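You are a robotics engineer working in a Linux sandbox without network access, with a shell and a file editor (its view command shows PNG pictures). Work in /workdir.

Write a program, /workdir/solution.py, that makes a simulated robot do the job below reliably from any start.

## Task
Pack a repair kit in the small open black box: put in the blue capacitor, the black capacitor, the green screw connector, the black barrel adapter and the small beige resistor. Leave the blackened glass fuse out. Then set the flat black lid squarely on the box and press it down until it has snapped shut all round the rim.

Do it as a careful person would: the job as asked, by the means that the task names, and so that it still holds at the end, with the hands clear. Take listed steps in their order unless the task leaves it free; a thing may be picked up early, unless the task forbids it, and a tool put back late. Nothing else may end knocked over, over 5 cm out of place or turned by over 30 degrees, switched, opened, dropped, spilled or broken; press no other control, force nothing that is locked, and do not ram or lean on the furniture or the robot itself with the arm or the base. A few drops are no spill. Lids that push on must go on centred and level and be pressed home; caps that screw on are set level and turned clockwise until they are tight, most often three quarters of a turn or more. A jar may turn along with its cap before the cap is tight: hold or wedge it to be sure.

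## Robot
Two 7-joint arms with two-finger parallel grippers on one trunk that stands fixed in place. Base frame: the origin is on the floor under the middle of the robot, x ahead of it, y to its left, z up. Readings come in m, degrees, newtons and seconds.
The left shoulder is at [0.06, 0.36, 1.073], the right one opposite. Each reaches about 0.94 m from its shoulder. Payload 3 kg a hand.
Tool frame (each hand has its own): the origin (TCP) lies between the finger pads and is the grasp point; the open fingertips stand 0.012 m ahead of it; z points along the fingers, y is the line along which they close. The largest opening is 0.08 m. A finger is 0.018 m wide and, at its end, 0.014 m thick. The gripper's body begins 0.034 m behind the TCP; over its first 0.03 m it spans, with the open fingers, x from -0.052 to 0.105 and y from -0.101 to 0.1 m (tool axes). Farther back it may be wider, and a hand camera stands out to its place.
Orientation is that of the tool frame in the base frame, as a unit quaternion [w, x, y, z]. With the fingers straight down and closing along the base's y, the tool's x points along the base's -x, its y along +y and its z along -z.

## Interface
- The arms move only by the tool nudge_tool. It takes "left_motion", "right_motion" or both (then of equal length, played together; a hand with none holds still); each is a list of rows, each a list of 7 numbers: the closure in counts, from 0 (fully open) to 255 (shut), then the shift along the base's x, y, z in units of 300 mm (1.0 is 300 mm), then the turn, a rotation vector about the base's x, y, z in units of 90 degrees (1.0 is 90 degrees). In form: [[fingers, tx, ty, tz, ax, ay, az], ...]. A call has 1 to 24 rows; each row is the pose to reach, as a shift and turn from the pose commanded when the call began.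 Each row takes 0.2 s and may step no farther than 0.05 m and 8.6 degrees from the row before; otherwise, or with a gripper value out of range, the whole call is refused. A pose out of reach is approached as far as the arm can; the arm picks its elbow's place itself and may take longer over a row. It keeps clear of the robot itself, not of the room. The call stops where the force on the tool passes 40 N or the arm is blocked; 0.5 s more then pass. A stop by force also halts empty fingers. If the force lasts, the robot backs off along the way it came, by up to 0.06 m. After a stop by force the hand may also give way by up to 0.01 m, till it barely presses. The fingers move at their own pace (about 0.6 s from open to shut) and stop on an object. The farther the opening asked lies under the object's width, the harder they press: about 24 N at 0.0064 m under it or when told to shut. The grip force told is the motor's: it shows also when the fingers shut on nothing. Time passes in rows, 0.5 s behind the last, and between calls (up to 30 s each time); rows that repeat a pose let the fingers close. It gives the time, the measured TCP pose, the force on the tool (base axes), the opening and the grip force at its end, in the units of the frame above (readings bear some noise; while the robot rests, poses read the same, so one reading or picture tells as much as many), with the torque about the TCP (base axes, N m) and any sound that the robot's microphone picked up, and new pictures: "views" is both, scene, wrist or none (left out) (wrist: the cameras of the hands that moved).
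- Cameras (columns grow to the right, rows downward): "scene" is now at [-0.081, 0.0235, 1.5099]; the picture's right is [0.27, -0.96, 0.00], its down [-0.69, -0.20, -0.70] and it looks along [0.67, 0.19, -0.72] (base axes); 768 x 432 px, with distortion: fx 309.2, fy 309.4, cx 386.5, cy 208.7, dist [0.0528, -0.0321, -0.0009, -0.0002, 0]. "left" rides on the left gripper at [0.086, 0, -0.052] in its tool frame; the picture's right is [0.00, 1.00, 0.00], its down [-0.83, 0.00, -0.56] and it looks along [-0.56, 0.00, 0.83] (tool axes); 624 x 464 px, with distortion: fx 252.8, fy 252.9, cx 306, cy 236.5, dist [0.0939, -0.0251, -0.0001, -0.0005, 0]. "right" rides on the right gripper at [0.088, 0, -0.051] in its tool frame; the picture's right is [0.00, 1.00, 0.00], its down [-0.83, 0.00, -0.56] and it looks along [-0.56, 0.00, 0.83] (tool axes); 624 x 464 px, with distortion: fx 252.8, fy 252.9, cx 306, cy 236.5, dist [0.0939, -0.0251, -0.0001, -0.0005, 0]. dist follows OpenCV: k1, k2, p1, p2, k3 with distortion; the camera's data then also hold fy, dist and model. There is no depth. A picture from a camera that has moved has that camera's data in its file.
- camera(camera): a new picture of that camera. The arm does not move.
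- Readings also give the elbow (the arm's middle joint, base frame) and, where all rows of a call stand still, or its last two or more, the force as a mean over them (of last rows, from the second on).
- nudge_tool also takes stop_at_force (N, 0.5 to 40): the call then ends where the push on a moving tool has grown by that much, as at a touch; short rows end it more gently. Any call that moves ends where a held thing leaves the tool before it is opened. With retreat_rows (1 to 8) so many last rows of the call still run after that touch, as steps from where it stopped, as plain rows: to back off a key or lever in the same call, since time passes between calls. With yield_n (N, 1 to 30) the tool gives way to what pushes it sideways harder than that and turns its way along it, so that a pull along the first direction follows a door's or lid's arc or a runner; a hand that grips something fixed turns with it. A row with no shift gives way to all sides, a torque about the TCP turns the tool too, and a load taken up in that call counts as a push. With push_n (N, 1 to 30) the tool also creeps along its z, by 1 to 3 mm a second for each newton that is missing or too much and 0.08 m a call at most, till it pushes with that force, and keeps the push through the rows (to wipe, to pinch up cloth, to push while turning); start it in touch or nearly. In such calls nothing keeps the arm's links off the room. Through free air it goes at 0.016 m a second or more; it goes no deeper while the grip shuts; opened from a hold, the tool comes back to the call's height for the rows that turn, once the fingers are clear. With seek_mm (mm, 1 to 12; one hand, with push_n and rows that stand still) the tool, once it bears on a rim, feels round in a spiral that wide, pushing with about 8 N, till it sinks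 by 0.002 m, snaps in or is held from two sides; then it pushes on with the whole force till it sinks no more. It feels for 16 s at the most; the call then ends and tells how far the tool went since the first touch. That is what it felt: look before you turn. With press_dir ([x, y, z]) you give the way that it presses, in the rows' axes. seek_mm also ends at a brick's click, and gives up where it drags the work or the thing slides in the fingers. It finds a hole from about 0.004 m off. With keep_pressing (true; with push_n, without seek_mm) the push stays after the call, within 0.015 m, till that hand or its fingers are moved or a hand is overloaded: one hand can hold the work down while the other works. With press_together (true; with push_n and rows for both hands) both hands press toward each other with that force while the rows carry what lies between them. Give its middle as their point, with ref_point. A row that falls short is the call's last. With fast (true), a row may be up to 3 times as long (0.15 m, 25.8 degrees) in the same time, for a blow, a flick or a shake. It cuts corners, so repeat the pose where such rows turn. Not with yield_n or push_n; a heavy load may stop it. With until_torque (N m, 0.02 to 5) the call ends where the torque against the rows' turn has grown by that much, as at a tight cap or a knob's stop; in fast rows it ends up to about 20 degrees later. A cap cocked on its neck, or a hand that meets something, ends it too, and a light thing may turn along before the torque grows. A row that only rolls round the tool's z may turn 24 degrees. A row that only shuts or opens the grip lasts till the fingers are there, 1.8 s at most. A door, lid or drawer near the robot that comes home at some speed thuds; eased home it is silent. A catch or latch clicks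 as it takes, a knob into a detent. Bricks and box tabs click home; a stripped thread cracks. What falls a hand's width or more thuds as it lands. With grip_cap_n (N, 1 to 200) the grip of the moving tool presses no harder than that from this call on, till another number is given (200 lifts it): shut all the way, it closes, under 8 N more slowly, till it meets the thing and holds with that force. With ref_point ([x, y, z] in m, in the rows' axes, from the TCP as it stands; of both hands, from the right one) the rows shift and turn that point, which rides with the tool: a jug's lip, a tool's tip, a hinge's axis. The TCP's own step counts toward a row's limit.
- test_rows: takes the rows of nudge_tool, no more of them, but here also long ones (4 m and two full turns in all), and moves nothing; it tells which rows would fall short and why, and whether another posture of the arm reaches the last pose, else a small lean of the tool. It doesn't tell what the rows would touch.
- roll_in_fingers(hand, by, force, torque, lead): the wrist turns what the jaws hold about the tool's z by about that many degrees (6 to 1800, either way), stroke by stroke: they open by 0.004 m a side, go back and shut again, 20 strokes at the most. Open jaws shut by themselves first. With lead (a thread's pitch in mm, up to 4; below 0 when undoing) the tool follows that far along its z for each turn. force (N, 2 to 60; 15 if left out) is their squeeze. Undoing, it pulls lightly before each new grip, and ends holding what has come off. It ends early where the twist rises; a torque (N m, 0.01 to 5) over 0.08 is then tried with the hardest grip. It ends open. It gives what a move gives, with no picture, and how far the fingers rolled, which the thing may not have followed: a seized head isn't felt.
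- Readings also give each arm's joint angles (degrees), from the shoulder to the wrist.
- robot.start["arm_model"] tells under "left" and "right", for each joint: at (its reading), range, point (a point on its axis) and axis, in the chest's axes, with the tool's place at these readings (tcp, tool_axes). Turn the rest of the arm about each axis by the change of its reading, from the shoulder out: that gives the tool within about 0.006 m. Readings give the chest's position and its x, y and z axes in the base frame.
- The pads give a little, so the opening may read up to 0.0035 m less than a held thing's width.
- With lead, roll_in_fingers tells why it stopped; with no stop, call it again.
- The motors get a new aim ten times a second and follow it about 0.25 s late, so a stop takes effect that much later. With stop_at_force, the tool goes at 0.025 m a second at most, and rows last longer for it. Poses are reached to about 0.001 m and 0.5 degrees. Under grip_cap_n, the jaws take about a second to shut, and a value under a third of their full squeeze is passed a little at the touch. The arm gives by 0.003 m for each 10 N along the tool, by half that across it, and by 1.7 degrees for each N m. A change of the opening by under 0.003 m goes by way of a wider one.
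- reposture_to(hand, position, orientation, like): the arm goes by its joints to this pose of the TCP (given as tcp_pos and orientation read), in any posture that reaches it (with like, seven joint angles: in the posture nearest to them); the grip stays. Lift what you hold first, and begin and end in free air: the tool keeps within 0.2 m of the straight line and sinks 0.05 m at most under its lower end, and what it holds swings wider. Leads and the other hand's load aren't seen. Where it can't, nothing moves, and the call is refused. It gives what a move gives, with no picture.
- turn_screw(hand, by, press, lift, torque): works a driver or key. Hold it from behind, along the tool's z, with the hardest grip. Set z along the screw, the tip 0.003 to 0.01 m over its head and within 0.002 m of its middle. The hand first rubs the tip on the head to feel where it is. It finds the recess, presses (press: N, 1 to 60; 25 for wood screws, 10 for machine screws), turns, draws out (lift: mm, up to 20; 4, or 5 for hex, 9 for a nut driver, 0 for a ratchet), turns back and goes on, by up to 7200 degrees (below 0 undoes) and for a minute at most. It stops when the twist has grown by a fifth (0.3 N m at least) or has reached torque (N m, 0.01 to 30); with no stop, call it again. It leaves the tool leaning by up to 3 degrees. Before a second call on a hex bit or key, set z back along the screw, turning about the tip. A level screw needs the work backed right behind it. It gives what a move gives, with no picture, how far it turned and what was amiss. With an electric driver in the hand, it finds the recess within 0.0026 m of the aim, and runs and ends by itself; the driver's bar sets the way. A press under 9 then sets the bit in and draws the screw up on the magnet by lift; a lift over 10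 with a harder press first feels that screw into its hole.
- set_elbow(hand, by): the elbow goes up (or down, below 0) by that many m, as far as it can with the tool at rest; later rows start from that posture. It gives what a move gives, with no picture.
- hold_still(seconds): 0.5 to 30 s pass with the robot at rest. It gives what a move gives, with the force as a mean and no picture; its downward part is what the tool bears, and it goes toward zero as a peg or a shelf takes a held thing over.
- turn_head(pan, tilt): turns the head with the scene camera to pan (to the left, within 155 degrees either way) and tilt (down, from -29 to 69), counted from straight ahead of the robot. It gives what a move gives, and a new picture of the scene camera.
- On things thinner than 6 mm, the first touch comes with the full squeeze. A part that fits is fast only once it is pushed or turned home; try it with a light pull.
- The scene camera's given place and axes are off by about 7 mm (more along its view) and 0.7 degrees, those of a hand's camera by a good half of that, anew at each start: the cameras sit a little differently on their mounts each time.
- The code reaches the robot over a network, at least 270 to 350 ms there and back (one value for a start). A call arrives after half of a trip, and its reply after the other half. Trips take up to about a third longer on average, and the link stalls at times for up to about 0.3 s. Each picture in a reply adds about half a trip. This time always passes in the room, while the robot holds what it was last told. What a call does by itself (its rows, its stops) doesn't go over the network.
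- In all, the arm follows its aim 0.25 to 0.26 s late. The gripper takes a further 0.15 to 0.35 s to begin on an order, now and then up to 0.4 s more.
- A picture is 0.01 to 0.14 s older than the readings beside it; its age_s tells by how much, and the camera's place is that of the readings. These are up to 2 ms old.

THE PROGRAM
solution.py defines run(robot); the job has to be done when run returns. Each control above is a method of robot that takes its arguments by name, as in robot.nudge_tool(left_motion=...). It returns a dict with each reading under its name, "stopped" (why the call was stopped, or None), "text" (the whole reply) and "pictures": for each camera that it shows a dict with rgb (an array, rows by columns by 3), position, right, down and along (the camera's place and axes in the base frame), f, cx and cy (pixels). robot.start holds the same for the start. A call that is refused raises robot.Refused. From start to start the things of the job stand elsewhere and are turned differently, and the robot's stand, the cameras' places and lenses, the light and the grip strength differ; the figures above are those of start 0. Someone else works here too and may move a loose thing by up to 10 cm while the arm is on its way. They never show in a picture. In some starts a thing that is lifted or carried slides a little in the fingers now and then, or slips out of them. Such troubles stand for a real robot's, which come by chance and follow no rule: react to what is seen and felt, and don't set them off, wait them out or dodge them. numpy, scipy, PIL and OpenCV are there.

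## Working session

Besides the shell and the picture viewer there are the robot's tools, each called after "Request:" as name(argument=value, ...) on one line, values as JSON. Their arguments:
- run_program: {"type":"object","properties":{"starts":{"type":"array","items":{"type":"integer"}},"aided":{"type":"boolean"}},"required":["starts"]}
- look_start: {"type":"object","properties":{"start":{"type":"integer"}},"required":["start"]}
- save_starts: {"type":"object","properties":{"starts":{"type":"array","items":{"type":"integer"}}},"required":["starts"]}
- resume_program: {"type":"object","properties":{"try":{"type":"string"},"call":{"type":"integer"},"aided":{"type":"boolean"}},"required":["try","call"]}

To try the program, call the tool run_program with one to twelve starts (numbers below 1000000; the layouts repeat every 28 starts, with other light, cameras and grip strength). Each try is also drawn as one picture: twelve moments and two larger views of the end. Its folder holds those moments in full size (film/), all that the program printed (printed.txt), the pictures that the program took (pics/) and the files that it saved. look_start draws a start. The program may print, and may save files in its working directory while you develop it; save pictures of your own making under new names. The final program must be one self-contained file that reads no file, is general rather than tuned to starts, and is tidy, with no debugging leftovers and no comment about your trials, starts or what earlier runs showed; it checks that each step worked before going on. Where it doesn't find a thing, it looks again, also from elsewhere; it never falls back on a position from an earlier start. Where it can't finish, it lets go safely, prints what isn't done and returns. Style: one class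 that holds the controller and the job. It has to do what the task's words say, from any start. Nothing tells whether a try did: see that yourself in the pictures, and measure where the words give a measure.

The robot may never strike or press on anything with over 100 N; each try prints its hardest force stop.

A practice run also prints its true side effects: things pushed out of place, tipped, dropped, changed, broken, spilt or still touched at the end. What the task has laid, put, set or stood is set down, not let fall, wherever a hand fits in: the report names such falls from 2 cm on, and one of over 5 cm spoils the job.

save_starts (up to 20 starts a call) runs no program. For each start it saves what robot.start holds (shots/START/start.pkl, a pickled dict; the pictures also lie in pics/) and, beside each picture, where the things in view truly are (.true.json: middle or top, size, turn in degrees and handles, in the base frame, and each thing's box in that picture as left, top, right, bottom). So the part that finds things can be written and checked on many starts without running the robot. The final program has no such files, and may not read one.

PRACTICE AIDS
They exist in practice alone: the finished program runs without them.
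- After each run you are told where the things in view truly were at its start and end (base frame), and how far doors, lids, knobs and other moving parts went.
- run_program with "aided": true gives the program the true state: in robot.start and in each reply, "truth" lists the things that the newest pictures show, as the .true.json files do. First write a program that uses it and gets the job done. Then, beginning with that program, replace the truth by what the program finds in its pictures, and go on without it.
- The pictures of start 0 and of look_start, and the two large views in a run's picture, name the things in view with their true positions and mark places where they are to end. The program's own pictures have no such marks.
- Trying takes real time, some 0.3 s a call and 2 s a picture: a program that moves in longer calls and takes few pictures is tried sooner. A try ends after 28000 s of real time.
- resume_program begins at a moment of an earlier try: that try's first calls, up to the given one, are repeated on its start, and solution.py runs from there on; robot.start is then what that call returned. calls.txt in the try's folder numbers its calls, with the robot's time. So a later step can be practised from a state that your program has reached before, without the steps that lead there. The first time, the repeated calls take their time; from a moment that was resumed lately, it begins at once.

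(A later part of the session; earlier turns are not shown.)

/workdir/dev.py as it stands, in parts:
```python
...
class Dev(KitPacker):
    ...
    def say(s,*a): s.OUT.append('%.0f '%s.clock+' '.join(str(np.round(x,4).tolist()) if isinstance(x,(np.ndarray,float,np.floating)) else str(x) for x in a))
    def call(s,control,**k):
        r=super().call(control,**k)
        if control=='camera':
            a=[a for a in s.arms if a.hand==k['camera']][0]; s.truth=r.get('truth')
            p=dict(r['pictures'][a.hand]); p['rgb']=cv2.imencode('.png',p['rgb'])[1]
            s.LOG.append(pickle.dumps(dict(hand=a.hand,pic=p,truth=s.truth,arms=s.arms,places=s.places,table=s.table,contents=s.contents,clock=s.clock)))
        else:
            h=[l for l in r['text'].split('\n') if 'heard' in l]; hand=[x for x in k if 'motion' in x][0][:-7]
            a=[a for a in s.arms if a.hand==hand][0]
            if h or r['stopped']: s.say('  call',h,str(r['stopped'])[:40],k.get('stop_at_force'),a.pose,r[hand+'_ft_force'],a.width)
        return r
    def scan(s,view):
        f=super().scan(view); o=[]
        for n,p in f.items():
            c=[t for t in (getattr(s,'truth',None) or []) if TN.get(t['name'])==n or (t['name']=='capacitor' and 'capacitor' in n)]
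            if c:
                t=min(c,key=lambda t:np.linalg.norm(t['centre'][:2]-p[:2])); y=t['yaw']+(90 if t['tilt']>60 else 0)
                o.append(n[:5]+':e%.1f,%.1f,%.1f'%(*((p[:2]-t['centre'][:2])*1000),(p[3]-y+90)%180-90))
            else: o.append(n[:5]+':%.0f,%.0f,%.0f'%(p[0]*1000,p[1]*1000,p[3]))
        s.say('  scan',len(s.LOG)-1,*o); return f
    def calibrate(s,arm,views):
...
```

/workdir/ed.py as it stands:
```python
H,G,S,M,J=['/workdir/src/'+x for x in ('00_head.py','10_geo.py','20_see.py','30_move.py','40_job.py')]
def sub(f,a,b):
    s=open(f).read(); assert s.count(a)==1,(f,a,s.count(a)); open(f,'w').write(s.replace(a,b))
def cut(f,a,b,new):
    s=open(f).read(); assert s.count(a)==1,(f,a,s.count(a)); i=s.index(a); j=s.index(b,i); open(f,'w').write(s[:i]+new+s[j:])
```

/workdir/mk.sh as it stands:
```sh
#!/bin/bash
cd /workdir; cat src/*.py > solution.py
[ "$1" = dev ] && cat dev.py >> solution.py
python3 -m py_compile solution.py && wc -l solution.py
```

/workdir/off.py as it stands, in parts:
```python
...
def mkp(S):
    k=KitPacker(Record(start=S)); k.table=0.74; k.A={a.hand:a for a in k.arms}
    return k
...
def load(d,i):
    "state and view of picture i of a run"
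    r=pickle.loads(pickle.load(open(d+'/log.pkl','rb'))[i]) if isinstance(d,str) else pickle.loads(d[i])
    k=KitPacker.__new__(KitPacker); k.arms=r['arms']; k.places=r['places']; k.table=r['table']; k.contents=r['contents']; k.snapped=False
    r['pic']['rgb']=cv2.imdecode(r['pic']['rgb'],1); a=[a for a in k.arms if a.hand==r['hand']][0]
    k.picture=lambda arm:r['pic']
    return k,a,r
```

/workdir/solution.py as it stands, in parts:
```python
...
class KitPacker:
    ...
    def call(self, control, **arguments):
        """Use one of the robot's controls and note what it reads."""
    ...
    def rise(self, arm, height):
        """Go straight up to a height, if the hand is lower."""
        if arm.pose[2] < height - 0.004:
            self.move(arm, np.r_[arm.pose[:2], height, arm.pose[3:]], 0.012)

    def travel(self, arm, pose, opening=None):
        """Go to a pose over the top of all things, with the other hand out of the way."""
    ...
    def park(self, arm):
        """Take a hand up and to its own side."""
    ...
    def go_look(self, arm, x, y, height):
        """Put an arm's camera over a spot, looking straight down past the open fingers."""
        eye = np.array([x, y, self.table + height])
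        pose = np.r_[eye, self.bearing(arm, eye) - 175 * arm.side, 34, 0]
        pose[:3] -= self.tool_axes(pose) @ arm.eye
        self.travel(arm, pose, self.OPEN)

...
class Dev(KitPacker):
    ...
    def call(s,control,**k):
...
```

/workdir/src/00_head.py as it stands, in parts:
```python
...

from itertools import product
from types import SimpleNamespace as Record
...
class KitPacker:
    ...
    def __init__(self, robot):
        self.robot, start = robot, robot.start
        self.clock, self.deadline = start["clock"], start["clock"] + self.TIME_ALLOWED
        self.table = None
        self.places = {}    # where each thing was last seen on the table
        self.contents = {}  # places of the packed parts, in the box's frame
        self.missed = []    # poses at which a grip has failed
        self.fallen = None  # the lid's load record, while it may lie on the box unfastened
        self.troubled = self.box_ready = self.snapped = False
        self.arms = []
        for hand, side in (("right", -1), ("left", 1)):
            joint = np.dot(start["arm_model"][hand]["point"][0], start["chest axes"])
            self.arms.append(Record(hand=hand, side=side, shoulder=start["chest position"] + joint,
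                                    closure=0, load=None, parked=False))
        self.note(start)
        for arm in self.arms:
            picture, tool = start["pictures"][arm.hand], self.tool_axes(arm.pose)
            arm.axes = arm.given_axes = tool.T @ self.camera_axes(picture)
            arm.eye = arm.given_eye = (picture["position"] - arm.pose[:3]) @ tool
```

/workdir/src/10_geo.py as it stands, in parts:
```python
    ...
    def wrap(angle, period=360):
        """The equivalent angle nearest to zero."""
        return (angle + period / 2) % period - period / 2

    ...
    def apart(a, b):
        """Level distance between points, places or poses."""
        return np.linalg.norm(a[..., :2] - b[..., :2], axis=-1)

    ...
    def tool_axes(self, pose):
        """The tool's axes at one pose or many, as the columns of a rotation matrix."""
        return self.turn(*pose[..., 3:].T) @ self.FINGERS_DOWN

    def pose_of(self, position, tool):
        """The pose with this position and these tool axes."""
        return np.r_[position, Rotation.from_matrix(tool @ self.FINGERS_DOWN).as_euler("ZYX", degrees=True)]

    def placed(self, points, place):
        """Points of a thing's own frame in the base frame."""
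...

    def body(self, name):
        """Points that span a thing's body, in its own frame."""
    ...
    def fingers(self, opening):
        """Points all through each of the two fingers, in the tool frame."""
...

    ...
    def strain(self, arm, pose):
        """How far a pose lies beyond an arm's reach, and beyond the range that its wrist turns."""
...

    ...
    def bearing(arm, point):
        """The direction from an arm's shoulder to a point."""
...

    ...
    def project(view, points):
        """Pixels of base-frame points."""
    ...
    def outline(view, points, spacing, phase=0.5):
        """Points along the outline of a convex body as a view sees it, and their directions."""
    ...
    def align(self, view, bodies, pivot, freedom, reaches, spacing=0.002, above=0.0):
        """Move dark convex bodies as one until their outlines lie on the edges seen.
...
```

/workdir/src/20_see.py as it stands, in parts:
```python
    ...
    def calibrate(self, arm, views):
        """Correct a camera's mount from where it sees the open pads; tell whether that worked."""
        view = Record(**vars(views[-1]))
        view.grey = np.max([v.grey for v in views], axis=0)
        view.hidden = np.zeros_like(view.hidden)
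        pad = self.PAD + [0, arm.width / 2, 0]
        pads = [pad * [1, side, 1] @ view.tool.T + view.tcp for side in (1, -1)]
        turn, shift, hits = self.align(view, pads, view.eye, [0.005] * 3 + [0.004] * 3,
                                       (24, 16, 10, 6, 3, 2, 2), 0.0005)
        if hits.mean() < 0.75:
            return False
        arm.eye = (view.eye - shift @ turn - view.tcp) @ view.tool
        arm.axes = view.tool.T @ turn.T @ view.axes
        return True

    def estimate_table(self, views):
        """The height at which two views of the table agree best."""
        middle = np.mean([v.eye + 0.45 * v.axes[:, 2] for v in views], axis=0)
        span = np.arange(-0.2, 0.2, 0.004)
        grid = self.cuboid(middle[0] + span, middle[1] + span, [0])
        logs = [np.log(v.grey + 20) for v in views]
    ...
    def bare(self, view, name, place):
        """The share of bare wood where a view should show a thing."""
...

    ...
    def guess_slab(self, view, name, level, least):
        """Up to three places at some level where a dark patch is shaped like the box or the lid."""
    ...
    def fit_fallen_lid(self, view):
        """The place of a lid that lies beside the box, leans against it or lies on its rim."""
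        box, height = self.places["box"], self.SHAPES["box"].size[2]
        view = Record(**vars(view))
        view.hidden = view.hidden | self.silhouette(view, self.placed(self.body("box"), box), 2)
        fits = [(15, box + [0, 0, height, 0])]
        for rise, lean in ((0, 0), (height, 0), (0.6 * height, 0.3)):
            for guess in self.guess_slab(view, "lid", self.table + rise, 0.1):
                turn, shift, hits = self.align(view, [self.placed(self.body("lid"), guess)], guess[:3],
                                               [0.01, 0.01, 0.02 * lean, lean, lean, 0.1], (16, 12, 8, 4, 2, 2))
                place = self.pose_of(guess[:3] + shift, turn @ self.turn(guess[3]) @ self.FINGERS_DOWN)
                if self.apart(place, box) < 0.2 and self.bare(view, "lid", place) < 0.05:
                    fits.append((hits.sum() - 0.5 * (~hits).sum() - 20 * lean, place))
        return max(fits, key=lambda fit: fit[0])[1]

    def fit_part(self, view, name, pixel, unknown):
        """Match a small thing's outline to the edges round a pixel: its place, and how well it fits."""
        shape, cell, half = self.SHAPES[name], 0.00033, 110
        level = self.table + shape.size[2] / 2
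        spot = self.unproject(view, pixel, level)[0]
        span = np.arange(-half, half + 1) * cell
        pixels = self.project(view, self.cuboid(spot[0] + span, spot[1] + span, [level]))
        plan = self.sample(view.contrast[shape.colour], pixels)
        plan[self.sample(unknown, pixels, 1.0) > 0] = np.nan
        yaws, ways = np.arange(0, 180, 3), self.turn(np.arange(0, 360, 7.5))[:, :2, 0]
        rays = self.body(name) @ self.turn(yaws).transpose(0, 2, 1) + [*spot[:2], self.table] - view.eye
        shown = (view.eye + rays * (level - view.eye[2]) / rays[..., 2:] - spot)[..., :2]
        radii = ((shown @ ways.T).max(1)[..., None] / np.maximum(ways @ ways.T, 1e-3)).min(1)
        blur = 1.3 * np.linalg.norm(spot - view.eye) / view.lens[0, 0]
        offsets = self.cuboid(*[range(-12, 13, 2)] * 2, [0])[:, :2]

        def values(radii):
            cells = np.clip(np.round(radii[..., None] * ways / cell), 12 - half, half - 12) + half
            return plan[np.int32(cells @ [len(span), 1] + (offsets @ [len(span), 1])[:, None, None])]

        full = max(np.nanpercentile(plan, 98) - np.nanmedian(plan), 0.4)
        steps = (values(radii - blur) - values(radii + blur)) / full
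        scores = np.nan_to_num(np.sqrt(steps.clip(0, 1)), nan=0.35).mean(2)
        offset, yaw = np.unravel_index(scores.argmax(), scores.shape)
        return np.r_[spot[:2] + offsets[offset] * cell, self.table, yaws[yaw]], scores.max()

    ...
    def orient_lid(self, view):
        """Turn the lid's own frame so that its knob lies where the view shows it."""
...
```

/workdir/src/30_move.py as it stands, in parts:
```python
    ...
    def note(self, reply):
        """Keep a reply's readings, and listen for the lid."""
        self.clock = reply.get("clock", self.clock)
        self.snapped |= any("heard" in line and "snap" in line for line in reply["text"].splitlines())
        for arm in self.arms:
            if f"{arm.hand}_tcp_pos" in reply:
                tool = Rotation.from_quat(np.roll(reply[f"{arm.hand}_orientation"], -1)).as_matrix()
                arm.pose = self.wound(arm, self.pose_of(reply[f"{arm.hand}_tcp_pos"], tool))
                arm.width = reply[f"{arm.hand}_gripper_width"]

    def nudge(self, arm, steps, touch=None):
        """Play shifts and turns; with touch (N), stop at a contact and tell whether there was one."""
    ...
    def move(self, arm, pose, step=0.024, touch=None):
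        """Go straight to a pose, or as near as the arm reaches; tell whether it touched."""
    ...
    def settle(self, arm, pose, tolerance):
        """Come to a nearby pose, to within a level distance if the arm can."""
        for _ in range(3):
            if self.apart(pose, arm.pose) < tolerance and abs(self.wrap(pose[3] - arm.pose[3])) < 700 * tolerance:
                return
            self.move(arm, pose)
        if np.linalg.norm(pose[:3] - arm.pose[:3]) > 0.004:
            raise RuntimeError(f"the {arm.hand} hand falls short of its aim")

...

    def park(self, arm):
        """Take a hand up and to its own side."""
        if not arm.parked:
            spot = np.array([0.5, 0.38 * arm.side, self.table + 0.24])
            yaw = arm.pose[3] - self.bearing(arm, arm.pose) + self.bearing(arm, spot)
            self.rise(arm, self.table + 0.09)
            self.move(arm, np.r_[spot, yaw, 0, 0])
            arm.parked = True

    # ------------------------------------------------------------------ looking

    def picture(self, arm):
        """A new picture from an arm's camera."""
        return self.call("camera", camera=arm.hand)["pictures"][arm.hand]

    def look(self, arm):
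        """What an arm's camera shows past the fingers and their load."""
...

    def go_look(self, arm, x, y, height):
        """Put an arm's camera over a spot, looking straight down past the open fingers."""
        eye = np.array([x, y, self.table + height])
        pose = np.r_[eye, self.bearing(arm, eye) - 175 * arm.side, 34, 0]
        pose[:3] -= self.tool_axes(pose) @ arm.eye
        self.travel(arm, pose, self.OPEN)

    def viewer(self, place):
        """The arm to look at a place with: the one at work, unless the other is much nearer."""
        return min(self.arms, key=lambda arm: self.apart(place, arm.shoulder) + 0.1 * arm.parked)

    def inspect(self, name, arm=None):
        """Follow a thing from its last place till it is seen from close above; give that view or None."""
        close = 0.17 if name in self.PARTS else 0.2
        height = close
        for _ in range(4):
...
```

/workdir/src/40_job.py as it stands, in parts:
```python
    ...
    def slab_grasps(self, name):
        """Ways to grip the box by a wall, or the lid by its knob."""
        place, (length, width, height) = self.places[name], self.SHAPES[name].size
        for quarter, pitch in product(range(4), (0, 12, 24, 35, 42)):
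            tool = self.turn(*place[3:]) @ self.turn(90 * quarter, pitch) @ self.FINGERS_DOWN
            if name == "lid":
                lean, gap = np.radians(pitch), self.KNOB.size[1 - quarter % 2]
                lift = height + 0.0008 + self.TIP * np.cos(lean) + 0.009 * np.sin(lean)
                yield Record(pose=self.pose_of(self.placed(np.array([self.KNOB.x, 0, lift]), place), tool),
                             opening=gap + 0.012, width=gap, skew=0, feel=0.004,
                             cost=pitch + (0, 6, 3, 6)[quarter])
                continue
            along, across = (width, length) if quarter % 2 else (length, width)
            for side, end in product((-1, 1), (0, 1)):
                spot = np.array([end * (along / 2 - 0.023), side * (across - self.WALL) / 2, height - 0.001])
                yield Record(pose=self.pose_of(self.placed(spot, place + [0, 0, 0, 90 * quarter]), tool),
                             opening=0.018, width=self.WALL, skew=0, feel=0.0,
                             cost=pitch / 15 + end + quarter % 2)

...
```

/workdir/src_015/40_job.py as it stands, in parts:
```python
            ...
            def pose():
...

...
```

View /workdir/runs/018_start24/film.png

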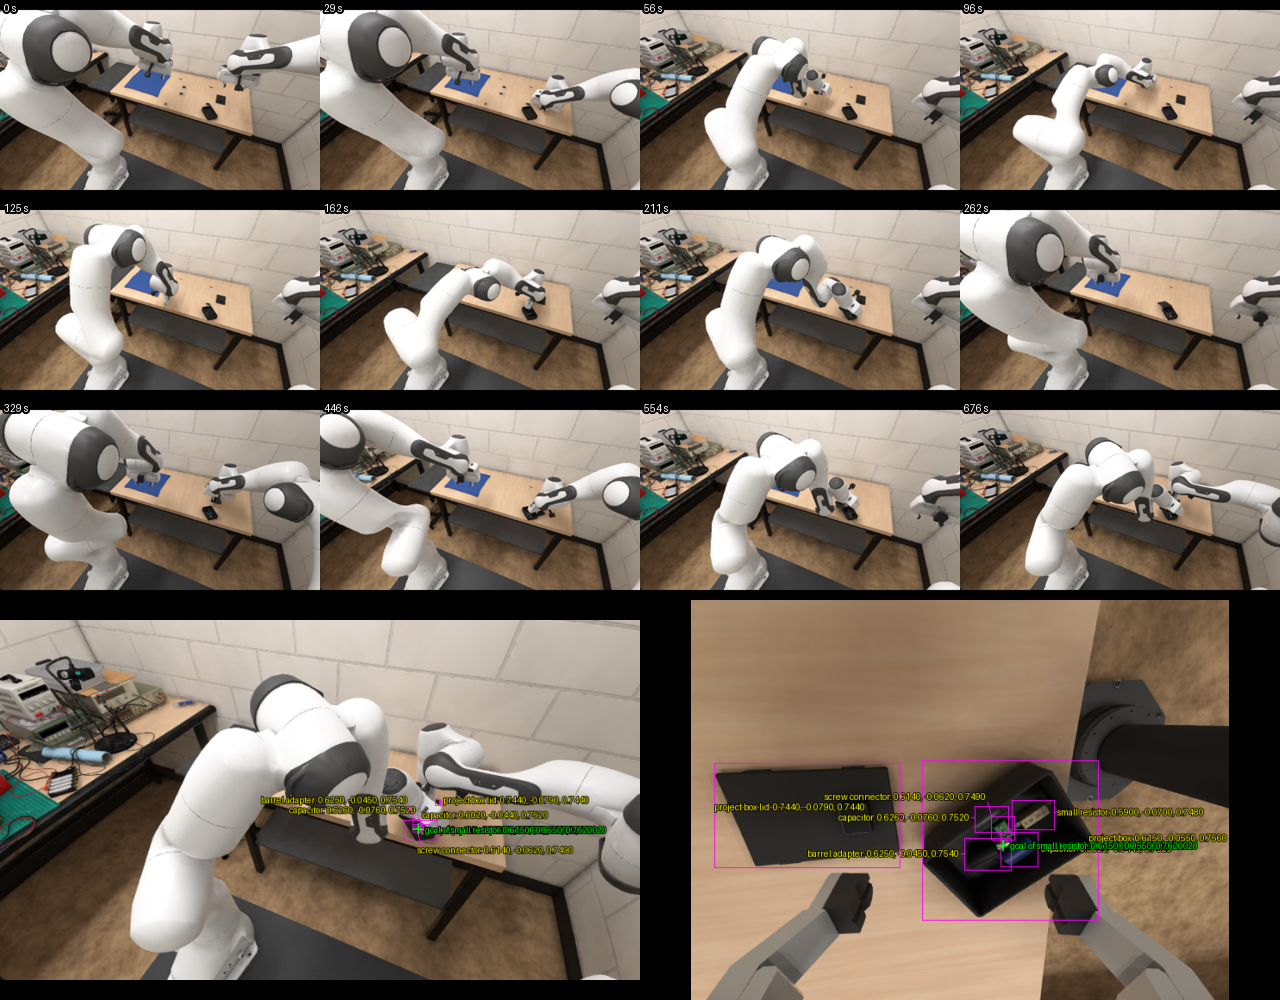

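```bash
cd /workdir; d=runs/018_start24; tail -22 $d/calls.txt; tail -8 $d/trace.txt; ls $d $d/film; python3 - <<'E'
from off import *
L=pickle.load(open('runs/018_start24/log.pkl','rb'))
for i in range(22,28):
    k,a,r=load(L,i); print(i,r['clock'],[(a.hand,a.parked,np.round(a.pose,3).tolist()) for a in k.arms])
E
```

```text
261 634.1 s nudge_tool
262 639.9 s nudge_tool
263 642.4 s nudge_tool
264 642.8 s camera
265 644.6 s nudge_tool
266 644.9 s camera
267 646.7 s nudge_tool
268 654.8 s nudge_tool
269 655.9 s nudge_tool
270 656.3 s camera
271 659.0 s nudge_tool
272 661.2 s nudge_tool
273 662.7 s nudge_tool
274 664.1 s nudge_tool
275 665.9 s nudge_tool
276 667.1 s nudge_tool
277 670.1 s nudge_tool
278 671.2 s nudge_tool
279 671.5 s camera
280 673.1 s nudge_tool
281 673.4 s camera
282 675.5 s nudge_tool
645   scan 24 lid:e-0.6,0.3,0.3 box:e-0.4,0.1,-0.1 resis:e-35.4,129.5,59.0
645 grasp lid right [0.7178, -0.0784, 0.757, -0.5775, 0.0, 0.0] skew 0 open 0.035 w 0.023
656   scan 25 lid:e0.4,-0.6,0.2
664 RECOVER
664 release right None [0.7171, -0.0789, 0.7835, -0.5731, 0.114, -0.1152]
671   scan 26 lid:e1.4,-0.2,0.3 box:e0.9,-0.3,-0.2
673   scan 27 lid:e1.4,-0.2,0.3 box:e0.9,-0.3,-0.2
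676   call [] stopped in row 5 (left hand): the force  None [0.6557, -0.0683, 0.8274, 88.4704, 13.2673, 6.5167] [-0.6, 0.3, 0.3] 0.0802
runs/018_start24:
calls.txt
film
film.png
log.pkl
pics
printed.txt
solution.py
trace.txt

runs/018_start24/film:
00_0s.png
01_29s.png
02_56s.png
03_96s.png
04_125s.png
05_162s.png
06_211s.png
07_262s.png
08_329s.png
09_446s.png
10_554s.png
11_676s.png
22 603.6 [('right', True, [0.5, -0.38, 0.98, 172.547, 0.0, 0.0]), ('left', False, [0.606, -0.001, 0.866, -205.931, 34.037, 0.162])]
23 642.4 [('right', True, [0.5, -0.38, 0.98, 172.547, 0.0, 0.0]), ('left', False, [0.58, -0.034, 0.846, -211.793, 33.968, -0.003])]
24 644.6 [('right', True, [0.5, -0.38, 0.98, 172.547, 0.0, 0.0]), ('left', False, [0.59, -0.035, 0.846, -211.271, 34.209, -0.287])]
25 655.9 [('right', False, [0.718, -0.079, 0.797, -0.688, 0.113, -0.23]), ('left', True, [0.588, -0.022, 0.848, -210.558, 33.192, -0.654])]
26 671.2 [('right', False, [0.673, -0.077, 0.812, 64.934, 10.994, 0.467]), ('left', True, [0.588, -0.022, 0.848, -210.5, 33.551, -0.732])]
27 673.1 [('right', False, [0.673, -0.077, 0.812, 64.934, 10.994, 0.467]), ('left', True, [0.588, -0.022, 0.848, -210.5, 33.551, -0.732])]
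```

```bash
cd /workdir; ./mk.sh dev; cat >> solution.py <<'E'

def run(robot):
    r=pickle.loads(pickle.load(open('/workdir/runs/018_start24/log.pkl','rb'))[24])
    d=Dev.__new__(Dev); d.robot=robot; d.arms=r['arms']; d.places=r['places']; d.table=r['table']; d.contents=r['contents']; d.clock=r['clock']; d.deadline=3000
    d.missed=[]; d.fallen=None; d.troubled=d.snapped=d.box_ready=False
    R=robot.hold_still(seconds=0.5); print(R['left_joint angles'],R['left_elbow'],R['right_joint angles'])
    n=robot.nudge_tool
    class W:
        Refused=robot.Refused
        def __getattr__(s,k):
            def f(**a):
                x=getattr(robot,k)(**a); print(k,x['text'][:900]); return x
            return f
    d.robot=W()
    d.park(d.arms[1])
E
python3 - <<'E'
import pickle,numpy as np
S=pickle.load(open('/workdir/shots/24/start.pkl','rb'))
for h in ('left','right'):
    m=S['arm_model'][h]
    for k in m: print(h,k,np.round(m[k],3).tolist())
E
```

```text
1147 solution.py
left at [1.05, -11.72, 4.58, 136.57, 1.14, 55.12, 4.89]
left range [[-164.0, 164.0], [-99.0, 99.0], [-164.0, 164.0], [6.0, 174.0], [-164.0, 164.0], [-33.0, 179.0], [-209.0, 119.0]]
left point [[0.06, 0.36, 0.0], [0.06, 0.36, 0.0], [-0.004, 0.361, 0.309], [0.076, 0.353, 0.326], [0.437, 0.321, 0.174], [0.437, 0.321, 0.174], [0.525, 0.313, 0.067]]
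left axis [[0.0, 0.0, -1.0], [0.018, 1.0, 0.0], [0.203, -0.004, -0.979], [0.096, 0.995, 0.016], [-0.817, 0.07, 0.572], [0.085, 0.996, 0.0], [0.0, 0.0, 1.0]]Traceback (most recent call last):
  File "<stdin>", line 5, in <module>
    return _wrapfunc(a, 'round', decimals=decimals, out=out)
    return _wrapit(obj, method, *args, **kwds)
    result = getattr(arr, method)(*args, **kwds)
numpy._core._exceptions._UFuncOutputCastingError: Cannot cast ufunc 'multiply' output from dtype('float64') to dtype('bool') with casting rule 'same_kind'
```

Request:
resume_program(try="018_start24", call=266, aided=true)

```text
start 24: the program ran to its end; ended at 642 s after 2 calls; force stops 0; side effects: none; picture: runs/019_start24/film.png
truly, at the start (base frame, m): capacitor middle [0.75, 0.187, 0.748], turned 0.0 degrees; project box middle [0.615, -0.053, 0.756], turned -145.0 degrees; capacitor middle [0.84, 0.188, 0.748], turned 0.0 degrees; screw connector middle [0.594, 0.267, 0.745], turned -63.0 degrees; barrel adapter middle [0.71, -0.038, 0.746], turned 0.0 degrees; small resistor middle [0.95, 0.249, 0.744], turned 130.0 degrees; project box lid middle [0.8, -0.12, 0.744], turned 0.0 degrees; blackened fuse middle [0.93, -0.03, 0.743], turned 0.0 degrees
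truly, at the end (base frame, m): capacitor middle [0.602, -0.044, 0.752], turned 125.0 degrees; project box middle [0.615, -0.055, 0.756], turned -145.0 degrees; capacitor middle [0.626, -0.076, 0.752], turned 125.0 degrees; screw connector middle [0.613, -0.062, 0.749], turned -55.0 degrees; barrel adapter middle [0.625, -0.045, 0.754], turned -52.0 degrees; small resistor middle [0.59, -0.07, 0.748], turned -145.0 degrees; project box lid middle [0.74, -0.079, 0.744], turned -1.0 degrees
[-135.7, -35.4, 164.5, 117.0, -51.6, -9.1, -124.8] [0.2504, 0.2052, 1.2826] [-38.9, -13.4, 36.4, 145.3, 11.1, 46.3, -183.6]
nudge_tool clock: 642.2
left_tcp_pos: [0.5883, -0.0224, 0.8485]
left_orientation: [0.07, 0.921, -0.261, 0.28]
left_ft_force: [-0.4, 0.2, 0.6]
left_ft_torque: [-0.01, 0.0, 0.0]
left_gripper_width: 0.0799
left_grip_force: 0.1
left_joint angles: [-134.4, -33.8, 163.3, 120.6, -43.4, -9.6, -132.2]
left_elbow: [0.2448, 0.2067, 1.2917]
left hand out of reach, approached as far as the arm can: row 1 (row 1: joint 3 at its end (1 is at the shoulder); short by 0.01 m and 1.0 degrees)
right_tcp_pos: [0.4991, -0.3807, 0.9805]
right_orientation: [-0.001, 0.998, -0.065, -0.002]
right_ft_force: [-0.8, -0.2, -0.5]
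right_ft_torque: [0.01, -0.04, 0.03]
right_gripper_width: 0.0797
right_grip_force: 0.0
right_joint angles: [-38.9, -13.4, 36.4, 145.3, 11.1, 46.3, -183.6]
right_elbow: [0.083, -0.3147, 1.3968]
left joints allow a turn about the tool's z of: [100.0, -260.0]
chest position: [-0.0003, -0.0001, 1.0731]
chest
```

```bash
cd /workdir; ./mk.sh dev; cat >> solution.py <<'E'

def run(robot):
    r=pickle.loads(pickle.load(open('/workdir/runs/018_start24/log.pkl','rb'))[24])
    d=Dev.__new__(Dev); d.robot=robot; d.arms=r['arms']; d.places=r['places']; d.table=r['table']; d.contents=r['contents']; d.clock=r['clock']; d.deadline=3000
    d.missed=[]; d.fallen=None; d.troubled=d.snapped=d.box_ready=False
    class W:
        Refused=robot.Refused
        def __getattr__(s,k):
            def f(**a):
                x=getattr(robot,k)(**a); print(k,x['clock'],x['left_tcp_pos'],x['left_joint angles'],x['stopped'],[l[:200] for l in x['text'].split('\n') if not l.startswith(('left_','right_','chest','clock','head','left joints','right joints'))]); return x
            return f
    d.robot=W(); a=d.arms[1]
    d.rise(a,0.94)
    try: d.call('reposture_to',hand='left',position=[0.5,0.38,0.98],orientation=[0,0,1,0],like=[1.05,-11.72,4.58,136.57,1.14,55.12,4.89])
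    except RuntimeError as e: print(e)
    for i in range(2):
        d.go_look(a,0.6,-0.05,0.2); d.travel(a,np.array([0.72,-0.08,0.8,0,0,0])); d.go_look(a,0.55,0.25,0.17); d.travel(a,np.array([0.55,0.25,0.8,-60,0,0])); d.travel(a,np.array([0.6,-0.05,0.8,30,0,0])); d.park(a)
    d.call('set_elbow',hand='left',by=0.2)
E
```

```text
1147 solution.py
```

Request:
resume_program(try="018_start24", call=266, aided=true)

```text
start 24: the program crashed; ended at 647 s after 2 calls; force stops 0; side effects: none; picture: runs/020_start24/film.png
truly, at the start (base frame, m): capacitor middle [0.75, 0.187, 0.748], turned 0.0 degrees; project box middle [0.615, -0.053, 0.756], turned -145.0 degrees; capacitor middle [0.84, 0.188, 0.748], turned 0.0 degrees; screw connector middle [0.594, 0.267, 0.745], turned -63.0 degrees; barrel adapter middle [0.71, -0.038, 0.746], turned 0.0 degrees; small resistor middle [0.95, 0.249, 0.744], turned 130.0 degrees; project box lid middle [0.8, -0.12, 0.744], turned 0.0 degrees; blackened fuse middle [0.93, -0.03, 0.743], turned 0.0 degrees
truly, at the end (base frame, m): capacitor middle [0.602, -0.044, 0.752], turned 125.0 degrees; project box middle [0.615, -0.055, 0.756], turned -145.0 degrees; capacitor middle [0.626, -0.076, 0.752], turned 125.0 degrees; screw connector middle [0.613, -0.062, 0.749], turned -55.0 degrees; barrel adapter middle [0.625, -0.045, 0.754], turned -52.0 degrees; small resistor middle [0.59, -0.07, 0.748], turned -145.0 degrees; microfibre cloth middle [0.811, 0.521, 0.743]
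nudge_tool 640.9 [0.59, -0.0344, 0.851] [-134.8, -34.6, 163.6, 117.6, -51.6, -9.0, -124.8] None ['left hand out of reach, approached as far as the arm can: row 1 (row 1: joint 3 at its end (1 is at the shoulder); short by 0.006 m and 0.0 degrees)']
reposture_to 646.4 [0.4998, 0.38, 0.9795] [-9.0, -10.8, 6.5, 145.5, 1.6, 45.4, -3.7] None []
Traceback (most recent call last):
  File "solution.py", line 1161, in run
    try: d.call('reposture_to',hand='left',position=[0.5,0.38,0.98],orientation=[0,0,1,0],like=[1.05,-11.72,4.58,136.57,1.14,55.12,4.89])
         ~~~~~~^^^^^^^^^^^^^^^^^^^^^^^^^^^^^^^^^^^^^^^^^^^^^^^^^^^^^^^^^^^^^^^^^^^^^^^^^^^^^^^^^^^^^^^^^^^^^^^^^^^^^^^^^^^^^^^^^^^^^^^^^^
  File "solution.py", line 1109, in call
    h=[l for l in r['text'].split('\n') if 'heard' in l]; hand=[x for x in k if 'motion' in x][0][:-7]
                                                               ~~~~~~~~~~~~~~~~~~~~~~~~~~~~~~~^^^
IndexError: list index out of range
```

```bash
cd /workdir; d=$(ls -d runs/* | tail -1); cat $d/printed.txt | cut -c1-330
```

```text
nudge_tool 640.9 [0.59, -0.0344, 0.851] [-134.8, -34.6, 163.6, 117.6, -51.6, -9.0, -124.8] None ['left hand out of reach, approached as far as the arm can: row 1 (row 1: joint 3 at its end (1 is at the shoulder); short by 0.006 m and 0.0 degrees)']
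reposture_to 646.4 [0.4998, 0.38, 0.9795] [-9.0, -10.8, 6.5, 145.5, 1.6, 45.4, -3.7] None []
Traceback (most recent call last):
  File "solution.py", line 1161, in run
    try: d.call('reposture_to',hand='left',position=[0.5,0.38,0.98],orientation=[0,0,1,0],like=[1.05,-11.72,4.58,136.57,1.14,55.12,4.89])
         ~~~~~~^^^^^^^^^^^^^^^^^^^^^^^^^^^^^^^^^^^^^^^^^^^^^^^^^^^^^^^^^^^^^^^^^^^^^^^^^^^^^^^^^^^^^^^^^^^^^^^^^^^^^^^^^^^^^^^^^^^^^^^^^^
  File "solution.py", line 1109, in call
    h=[l for l in r['text'].split('\n') if 'heard' in l]; hand=[x for x in k if 'motion' in x][0][:-7]
                                                               ~~~~~~~~~~~~~~~~~~~~~~~~~~~~~~~^^^
IndexError: list index out of range
```

```bash
cd /workdir; python3 - <<'E'
from ed import *
sub('dev.py',"hand=[x for x in k if 'motion' in x][0][:-7]","hand=k.get('hand') or [x for x in k if 'motion' in x][0][:-7]")
sub('dev.py',"            if h or r['stopped']:","            h+=[l[50:190] for l in r['text'].split('\\n') if 'out of reach' in l]\n            if control!='nudge_tool': h.append(control)\n            if h or r['stopped']:")
sub('dev.py',"s.truth=r.get('truth')","s.truth=r.get('truth'); s.J=np.int32(r[a.hand+'_joint angles']).tolist()")
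sub('dev.py',"s.say('  scan',len(s.LOG)-1,*o)","s.say('  scan',len(s.LOG)-1,*o,getattr(s,'J',''))")
E
./mk.sh dev; cat >> solution.py <<'E'

def run(robot):
    r=pickle.loads(pickle.load(open('/workdir/runs/018_start24/log.pkl','rb'))[24])
    d=Dev.__new__(Dev); d.robot=robot; d.arms=r['arms']; d.places=r['places']; d.table=r['table']; d.contents=r['contents']; d.clock=r['clock']; d.deadline=3000
    d.missed=[]; d.fallen=None; d.troubled=d.snapped=d.box_ready=False
    class W:
        Refused=robot.Refused
        def __getattr__(s,k):
            def f(**a):
                x=getattr(robot,k)(**a); print(k[:5],round(x['clock']),np.round(x['left_tcp_pos'],2),np.int32(x['left_joint angles']),x['stopped'] or '',[l[50:200] for l in x['text'].split('\n') if not l.startswith(('left_','right_','chest','clock','head','left joints','right joints'))]); return x
            return f
    d.robot=W(); a=d.arms[1]
    d.call('reposture_to',hand='left',position=[0.5,0.38,0.98],orientation=[0,0,1,0],like=[1.05,-11.72,4.58,136.57,1.14,55.12,4.89])
    for i in range(2):
        d.go_look(a,0.6,-0.05,0.2); d.travel(a,np.array([0.72,-0.08,0.8,0,0,0])); d.go_look(a,0.55,0.25,0.17); d.travel(a,np.array([0.55,0.25,0.8,-60,0,0])); d.travel(a,np.array([0.6,-0.05,0.8,30,0,0])); d.go_look(a,0.6,-0.05,0.2); d.park(a)
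    d.call('set_elbow',hand='left',by=0.2)
E
```

```text
1149 solution.py
```

Request:
resume_program(try="018_start24", call=266, aided=true)

```text
start 24: the program ran to its end; ended at 733 s after 23 calls; force stops 0; side effects: none; picture: runs/021_start24/film.png
truly, at the start (base frame, m): capacitor middle [0.75, 0.187, 0.748], turned 0.0 degrees; project box middle [0.615, -0.053, 0.756], turned -145.0 degrees; capacitor middle [0.84, 0.188, 0.748], turned 0.0 degrees; screw connector middle [0.594, 0.267, 0.745], turned -63.0 degrees; barrel adapter middle [0.71, -0.038, 0.746], turned 0.0 degrees; small resistor middle [0.95, 0.249, 0.744], turned 130.0 degrees; project box lid middle [0.8, -0.12, 0.744], turned 0.0 degrees; blackened fuse middle [0.93, -0.03, 0.743], turned 0.0 degrees
truly, at the end (base frame, m): capacitor middle [0.602, -0.044, 0.752], turned 125.0 degrees; project box middle [0.615, -0.055, 0.756], turned -145.0 degrees; capacitor middle [0.626, -0.076, 0.752], turned 125.0 degrees; screw connector middle [0.613, -0.062, 0.749], turned -55.0 degrees; barrel adapter middle [0.625, -0.045, 0.754], turned -52.0 degrees; small resistor middle [0.59, -0.07, 0.748], turned -145.0 degrees; microfibre cloth middle [0.811, 0.521, 0.743]
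repos 645 [0.5  0.38 0.98] [ -8 -10   6 145   1  45  -3]  []
nudge 651 [0.55 0.06 0.88] [ 13  19  18 128 -62  27 -79]  []
nudge 653 [ 0.56 -0.03  0.85] [ 15  33  14 114 -98   4 -88]  []
nudge 659 [ 0.69 -0.07  0.81] [ 27  65  13  52 -15  70  -7]  []
nudge 661 [ 0.72 -0.08  0.8 ] [30 70  7 46 -7 63 36]  []
nudge 667 [0.54 0.21 0.81] [  8  21   6 135 -95  17 -55]  []
nudge 669 [0.51 0.26 0.82] [  -7   18   16  137 -156   11  -26]  []
nudge 673 [0.55 0.25 0.8 ] [ -1  23  12 135 -12  21 -38]  []
nudge 677 [ 0.6  -0.05  0.8 ] [39 43 -3 95  3 40 65]  []
nudge 682 [ 0.58 -0.04  0.83] [ 28  37  14 102 -46  47 -62]  []
nudge 686 [ 0.56 -0.03  0.85] [ 21  33   8 113 -97   2 -88]  []
nudge 690 [0.5  0.38 0.98] [ -26  -11   23  145    7   45 -180]  []
nudge 695 [ 0.56 -0.03  0.85] [ 21  33   8 113 -99   2 -86]  []
nudge 700 [ 0.69 -0.07  0.81] [ 29  64  10  53 -11  69  -8]  []
nudge 703 [ 0.72 -0.08  0.8 ] [32 69  3 46 -3 63 35]  []
nudge 708 [0.54 0.21 0.81] [ 15  20  -1 136 -95  15 -54]  []
nudge 710 [0.51 0.26 0.81] [  -2   18   11  137 -159   10  -21]  []
nudge 715 [0.55 0.25 0.8 ] [  4  22   7 135  -7  22 -42]  []
nudge 718 [ 0.6  -0.05  0.8 ] [43 44 -7 95  7 41 62]  []
nudge 724 [ 0.58 -0.04  0.83] [ 31  37  10 103 -43  46 -64]  []
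nudge 727 [ 0.56 -0.03  0.85] [ 27  32   1 113 -96  -1 -86]  []
nudge 732 [0.5  0.38 0.98] [ -21  -11   19  145    5   45 -178]  []
set_e 733 [0.5  0.38 0.98] [ -21  -11   19  145    4   45 -178]  ['rm can: row 1']
```

```bash
cd /workdir; cat > q6.py <<'E'
from off import *
from scipy.optimize import least_squares
S=pickle.load(open('shots/24/start.pkl','rb')); k=mkp(S); a=k.A['left']; m=S['arm_model']['left']; c=np.array(S['chest position'])
P,A,q0=np.array(m['point'])+c,np.array(m['axis']),np.array(m['at']); T0=np.array(m['tcp'])+c; R0=k.tool_axes(a.pose)
def fk(q):
    p,R=T0,R0
    for i in range(6,-1,-1):
        r=Rotation.from_rotvec(A[i]*np.radians(q[i]-q0[i])).as_matrix(); p=P[i]+r@(p-P[i]); R=r@R
    return p,R
def ik(pose,q):
    def f(q):
        p,R=fk(q); return np.r_[(p-pose[:3])*100,Rotation.from_matrix(R@k.tool_axes(pose).T).as_rotvec()*30,q[2]*0.01]
    r=least_squares(f,q); return r.x,np.abs(r.fun[:6]).max()
if __name__=='__main__':
  for h in (0.17,0.3):
    for rng in (0.45,0.55,0.62,0.68,0.74,0.8,0.86):
        o=[]
        for off in (30,60,90,110,130,150,175):
            eye=np.array([0.06+rng,0.36,0.74+h]); pose=np.r_[eye,-off,34,0]; pose[:3]-=k.tool_axes(pose)@a.eye
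            q,e=ik(pose,np.array([0,30,0,100,-40,50,-off*0.6])); o.append('%4d,%4d,%4d%s'%(q[1],q[4],q[5],'!' if k.strain(a,pose)[0]>-0.002 else ' '))
        print(h,rng,'|'.join(o))
E
timeout 500 python3 q6.py
```

```text
0.17 0.45   30, -13,  67 |  25, -29,  58 |  18, -49,  45 |  14, -68,  36 |  11, -91,  28 |  10,-121,  20 |  22,   7, -42 
0.17 0.55   44, -13,  78 |  37, -27,  66 |  29, -45,  50 |  24, -61,  38 |  21, -82,  27 |  21,-108,  17 |  26,   9, -30 
0.17 0.62   59, -13,  90 |  48, -26,  74 |  38, -42,  54 |  32, -56,  41 |  29, -73,  28 |  28, -96,  16 |  31,  13, -22 
0.17 0.68   78,  -5, 103!|  62, -25,  84 |  47, -39,  59 |  40, -51,  44 |  36, -66,  30 |  34, -83,  16 |  36,  19, -15 
0.17 0.74   78,  -2,  97!|  80,  -8,  92!|  58, -36,  66 |  49, -46,  48 |  43, -58,  32 |  41, -70,  17 |  42, -74,  -1 
0.17 0.8   78,  -1,  92!|  80,  -3,  86!|  81, -18,  78!|  61, -41,  55 |  52, -50,  36 |  49, -56,  20 |  49, -36,   1 
0.17 0.86   78,  -1,  86!|  80,  -2,  81!|  83,  -5,  72!|  83, -14,  65!|  66, -41,  44 |  59, -43,  25 |  57, -15,   8 
0.3 0.45   17, -12,  81 |  10, -25,  72 |   0, -39,  58 |  -6, -49,  46 | -12, -61,  32 | -15, -76,  16 | -10,-116,  -4 
0.3 0.55   33, -12,  91 |  25, -25,  78 |  14, -38,  61 |   8, -48,  47 |   2, -59,  33 |   0, -71,  17 |   2, -84,  -3 
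0.3 0.62   50, -13, 102 |  37, -25,  84 |  25, -37,  64 |  18, -46,  49 |  12, -55,  34 |  10, -64,  18 |  10, -57,  -1 
0.3 0.68   68,  -5, 112!|  52, -25,  94 |  35, -35,  68 |  26, -43,  52 |  21, -51,  36 |  18, -57,  19 |  17, -36,   0 
0.3 0.74   69,  -2, 106!|  70,  -9, 101!|  47, -34,  75 |  36, -41,  56 |  29, -47,  39 |  26, -49,  22 |  25, -21,   4 
0.3 0.8   69,  -1, 100!|  71,  -4,  95!|  71, -20,  87!|  49, -37,  63 |  40, -42,  43 |  35, -41,  26 |  33, -13,  10 
0.3 0.86   70,  -1,  94!|  72,  -2,  88!|  73,  -6,  80!|  73, -17,  74!|  53, -36,  51 |  46, -34,  32 |  43,  -9,  17 
```

```bash
cd /workdir; python3 - <<'E'
from ed import *
sub(H,'from itertools import product','from contextlib import suppress\nfrom itertools import product')
sub(H,'''                                    closure=0, load=None, parked=False))''','''                                    rest=list(start[f"{hand}_joint angles"]),
                                    closure=0, load=None, parked=False))''')
sub(M,'''                arm.width = reply[f"{arm.hand}_gripper_width"]
''','''                arm.width = reply[f"{arm.hand}_gripper_width"]
                arm.contorted = (np.abs(reply[f"{arm.hand}_joint angles"])[:5:2] > [100, 100, 140]).any()
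''')
sub(M,'''touch):
                return True
        return False
''','''touch):
                return True
            miss = arm.pose - poses[-1]
            if np.linalg.norm(miss[:3]) > 0.008 or np.abs(self.wrap(miss[3:])).max() > 4:
                raise RuntimeError(f"the {arm.hand} hand has not arrived")
        return False
''')
sub(M,'''        if np.linalg.norm(pose[:3] - arm.pose[:3]) > 0.004:
''','''        if self.apart(pose, arm.pose) > 0.004:
''')
cut(M,'    def park(self','    # ------------------------------------------------------------------ looking','''    def park(self, arm):
        """Take a hand up and to its own side; a contorted arm goes there by way of its first posture."""
        spot = np.array([0.5, 0.38 * arm.side, self.table + 0.24])
        if arm.contorted:
            with suppress(RuntimeError):
                self.rise(arm, self.table + 0.13)
            self.call("reposture_to", hand=arm.hand, position=spot.tolist(), orientation=[0, 0, 1, 0], like=arm.rest)
        if not arm.parked:
            yaw = arm.pose[3] - self.bearing(arm, arm.pose) + self.bearing(arm, spot)
            self.rise(arm, self.table + 0.09)
            self.move(arm, np.r_[spot, yaw, 0, 0])
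            arm.parked = True

''')
cut(M,'''        """Put an arm's camera over a spot''','    def viewer','''        """Put an arm's camera over a spot, looking straight down past the open fingers.

        The fingers then slant. They point sideways, and outward only where the reach needs it,
        since the wrist is ill-behaved in line with the forearm.
        """
        if arm.contorted:
            self.park(arm)
        eye = np.array([x, y, self.table + height])
        outward = np.interp(self.apart(eye, arm.shoulder), (0.76, 0.92), (110, 160))
        pose = np.r_[eye, self.bearing(arm, eye) - outward * arm.side, 34, 0]
        pose[:3] -= self.tool_axes(pose) @ arm.eye
        self.travel(arm, pose, self.OPEN)

''')
cut(S,'        for rise, lean in','    def fit_part','''        for rise, lean in ((0, 0), (height, 0), (0.6 * height, 0.4)):
            for guess in self.guess_slab(view, "lid", self.table + rise, 0.1):
                hinge = np.cross(self.UP, guess[:3] - box[:3]) / max(self.apart(guess, box), 1e-6)
                axes = Rotation.from_rotvec(lean * hinge).as_matrix() @ self.turn(guess[3])
                turn, shift, hits = self.align(view, [self.body("lid") @ axes.T + guess[:3]], guess[:3],
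                                               [0.01, 0.01, 0.005 * lean, 0.4 * lean, 0.4 * lean, 0.1],
                                               (16, 12, 8, 6, 4, 2, 2))
                place = self.pose_of(guess[:3] + shift, turn @ axes @ self.FINGERS_DOWN)
                hover = abs(self.placed(self.body("lid"), place)[:, 2].min() - self.table) if lean else 0
                if self.apart(place, box) < 0.2 and self.bare(view, "lid", place) < 0.05:
                    fits.append((hits.sum() - 0.5 * (~hits).sum() - 15 * lean - 2000 * hover, place))
        return max(fits, key=lambda fit: fit[0])[1]

''')
E
./mk.sh dev; python3 - <<'E'
from off import *
L=pickle.load(open('runs/018_start24/log.pkl','rb')); ims=[]
for i in (3,7,13,19,20,21,22):
    k,a,r=load(L,i); v=k.look(a); t=time.time(); p=k.fit_fallen_lid(v); k.places['lid']=p; k.orient_lid(v); p=k.places['lid']
    print(i,np.round(p,3),[(t['centre'],t['yaw'],t['tilt']) for t in r['truth'] if 'lid' in t['name']],round(time.time()-t,1))
    im=r['pic']['rgb'][...,::-1].copy(); im=(255*(im/255.)**0.7).astype(np.uint8)
    for q in k.project(v,np.vstack([k.outline(v,k.placed(k.body('lid'),p),0.004)[0],k.placed(np.array([[-0.025,0,0.009]]),p)])): cv2.circle(im,tuple(np.int32(np.round(q))),1,(0,255,255),-1)
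    ims.append(cv2.resize(im[110:370,160:460],None,fx=1.5,fy=1.5))
cv2.imwrite('tmp/a.png',np.vstack([np.hstack(ims[:3]),np.hstack(ims[3:5]+ims[6:])]))
E
```

```text
1170 solution.py
3 [ 6.8000e-01 -8.0000e-03  7.6100e-01  3.5068e+01  2.4949e+01  3.3600e-01] [([0.682, -0.009, 0.765], 35.0, 24)] 0.9
7 [ 6.2400e-01 -2.8000e-02  7.7300e-01  4.2239e+01 -0.0000e+00  0.0000e+00] [([0.624, -0.03, 0.777], 42.0, 0)] 0.9
13 [ 0.674 -0.103  0.74  41.102 -0.     0.   ] [([0.674, -0.105, 0.744], 41.0, 0)] 0.9
19 [ 6.6700e-01  1.7000e-02  7.6900e-01  1.4164e+01  2.3711e+01 -3.6050e+00] [([0.668, 0.02, 0.765], 12.0, 20)] 0.9
20 [ 6.6500e-01  1.9000e-02  7.6100e-01  1.2491e+01  1.9433e+01 -6.5520e+00] [([0.668, 0.02, 0.765], 12.0, 20)] 0.9
21 [ 6.6600e-01  1.9000e-02  7.6200e-01  1.3039e+01  2.0646e+01 -5.4690e+00] [([0.668, 0.02, 0.765], 12.0, 20)] 0.9
22 [ 6.6600e-01  1.9000e-02  7.6100e-01  1.2536e+01  1.9517e+01 -6.5730e+00] [([0.668, 0.02, 0.765], 12.0, 20)] 0.9
```

View /workdir/tmp/a.png

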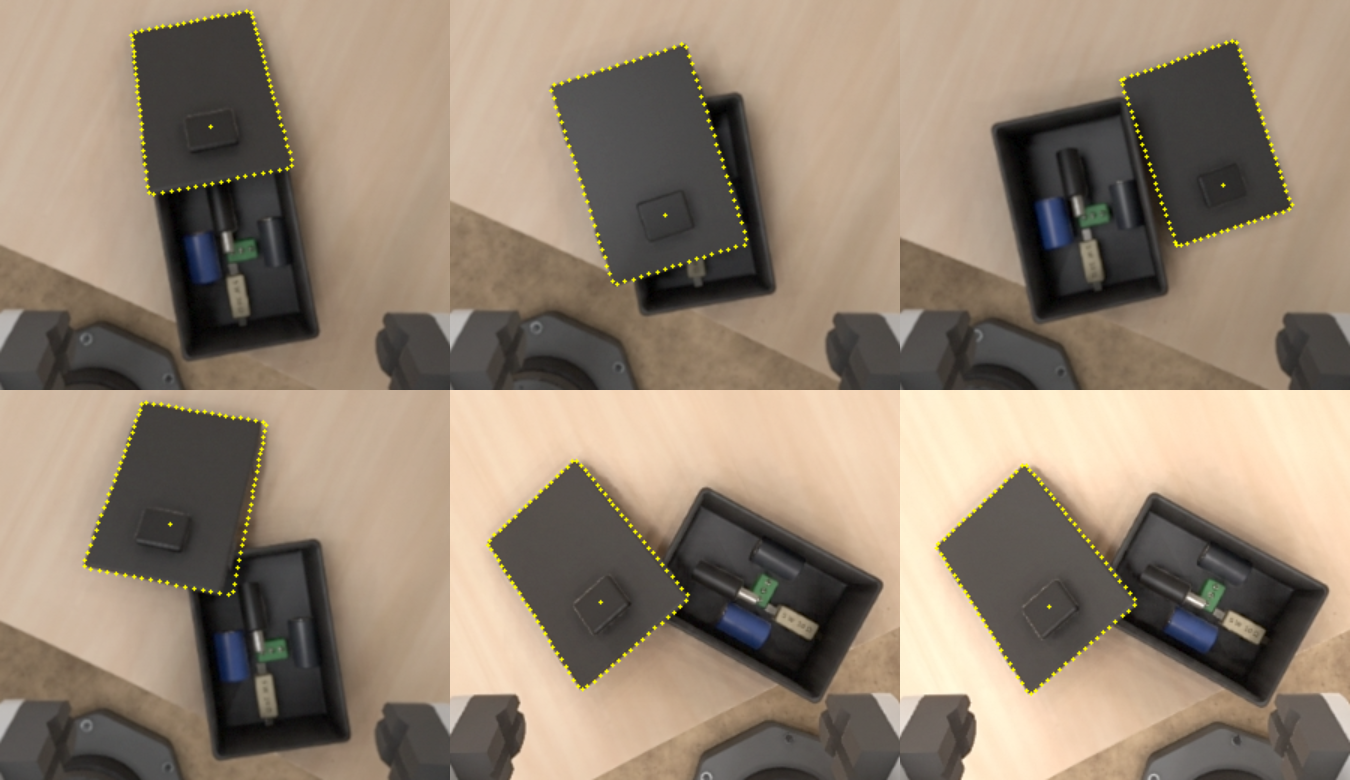

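```bash
cd /workdir; python3 - <<'E'
from ed import *
sub(J,'skew=0, feel=0.004,','skew=0, feel=0.012,')
E
./mk.sh dev; cat > tr.sh <<'E'
#!/bin/bash
# tr.sh run_prefix : compact trace
for d in /workdir/runs/$1*; do echo "== $d"; grep -v "pose_for\|calib" $d/trace.txt | grep -v "^[0-9]*   scan" | sed 's/stopped in row [0-9]* ([a-z]* hand): //; s/  call \[\]//' | cut -c1-${2:-150}; done
E
chmod +x tr.sh
```

```text
1170 solution.py
```

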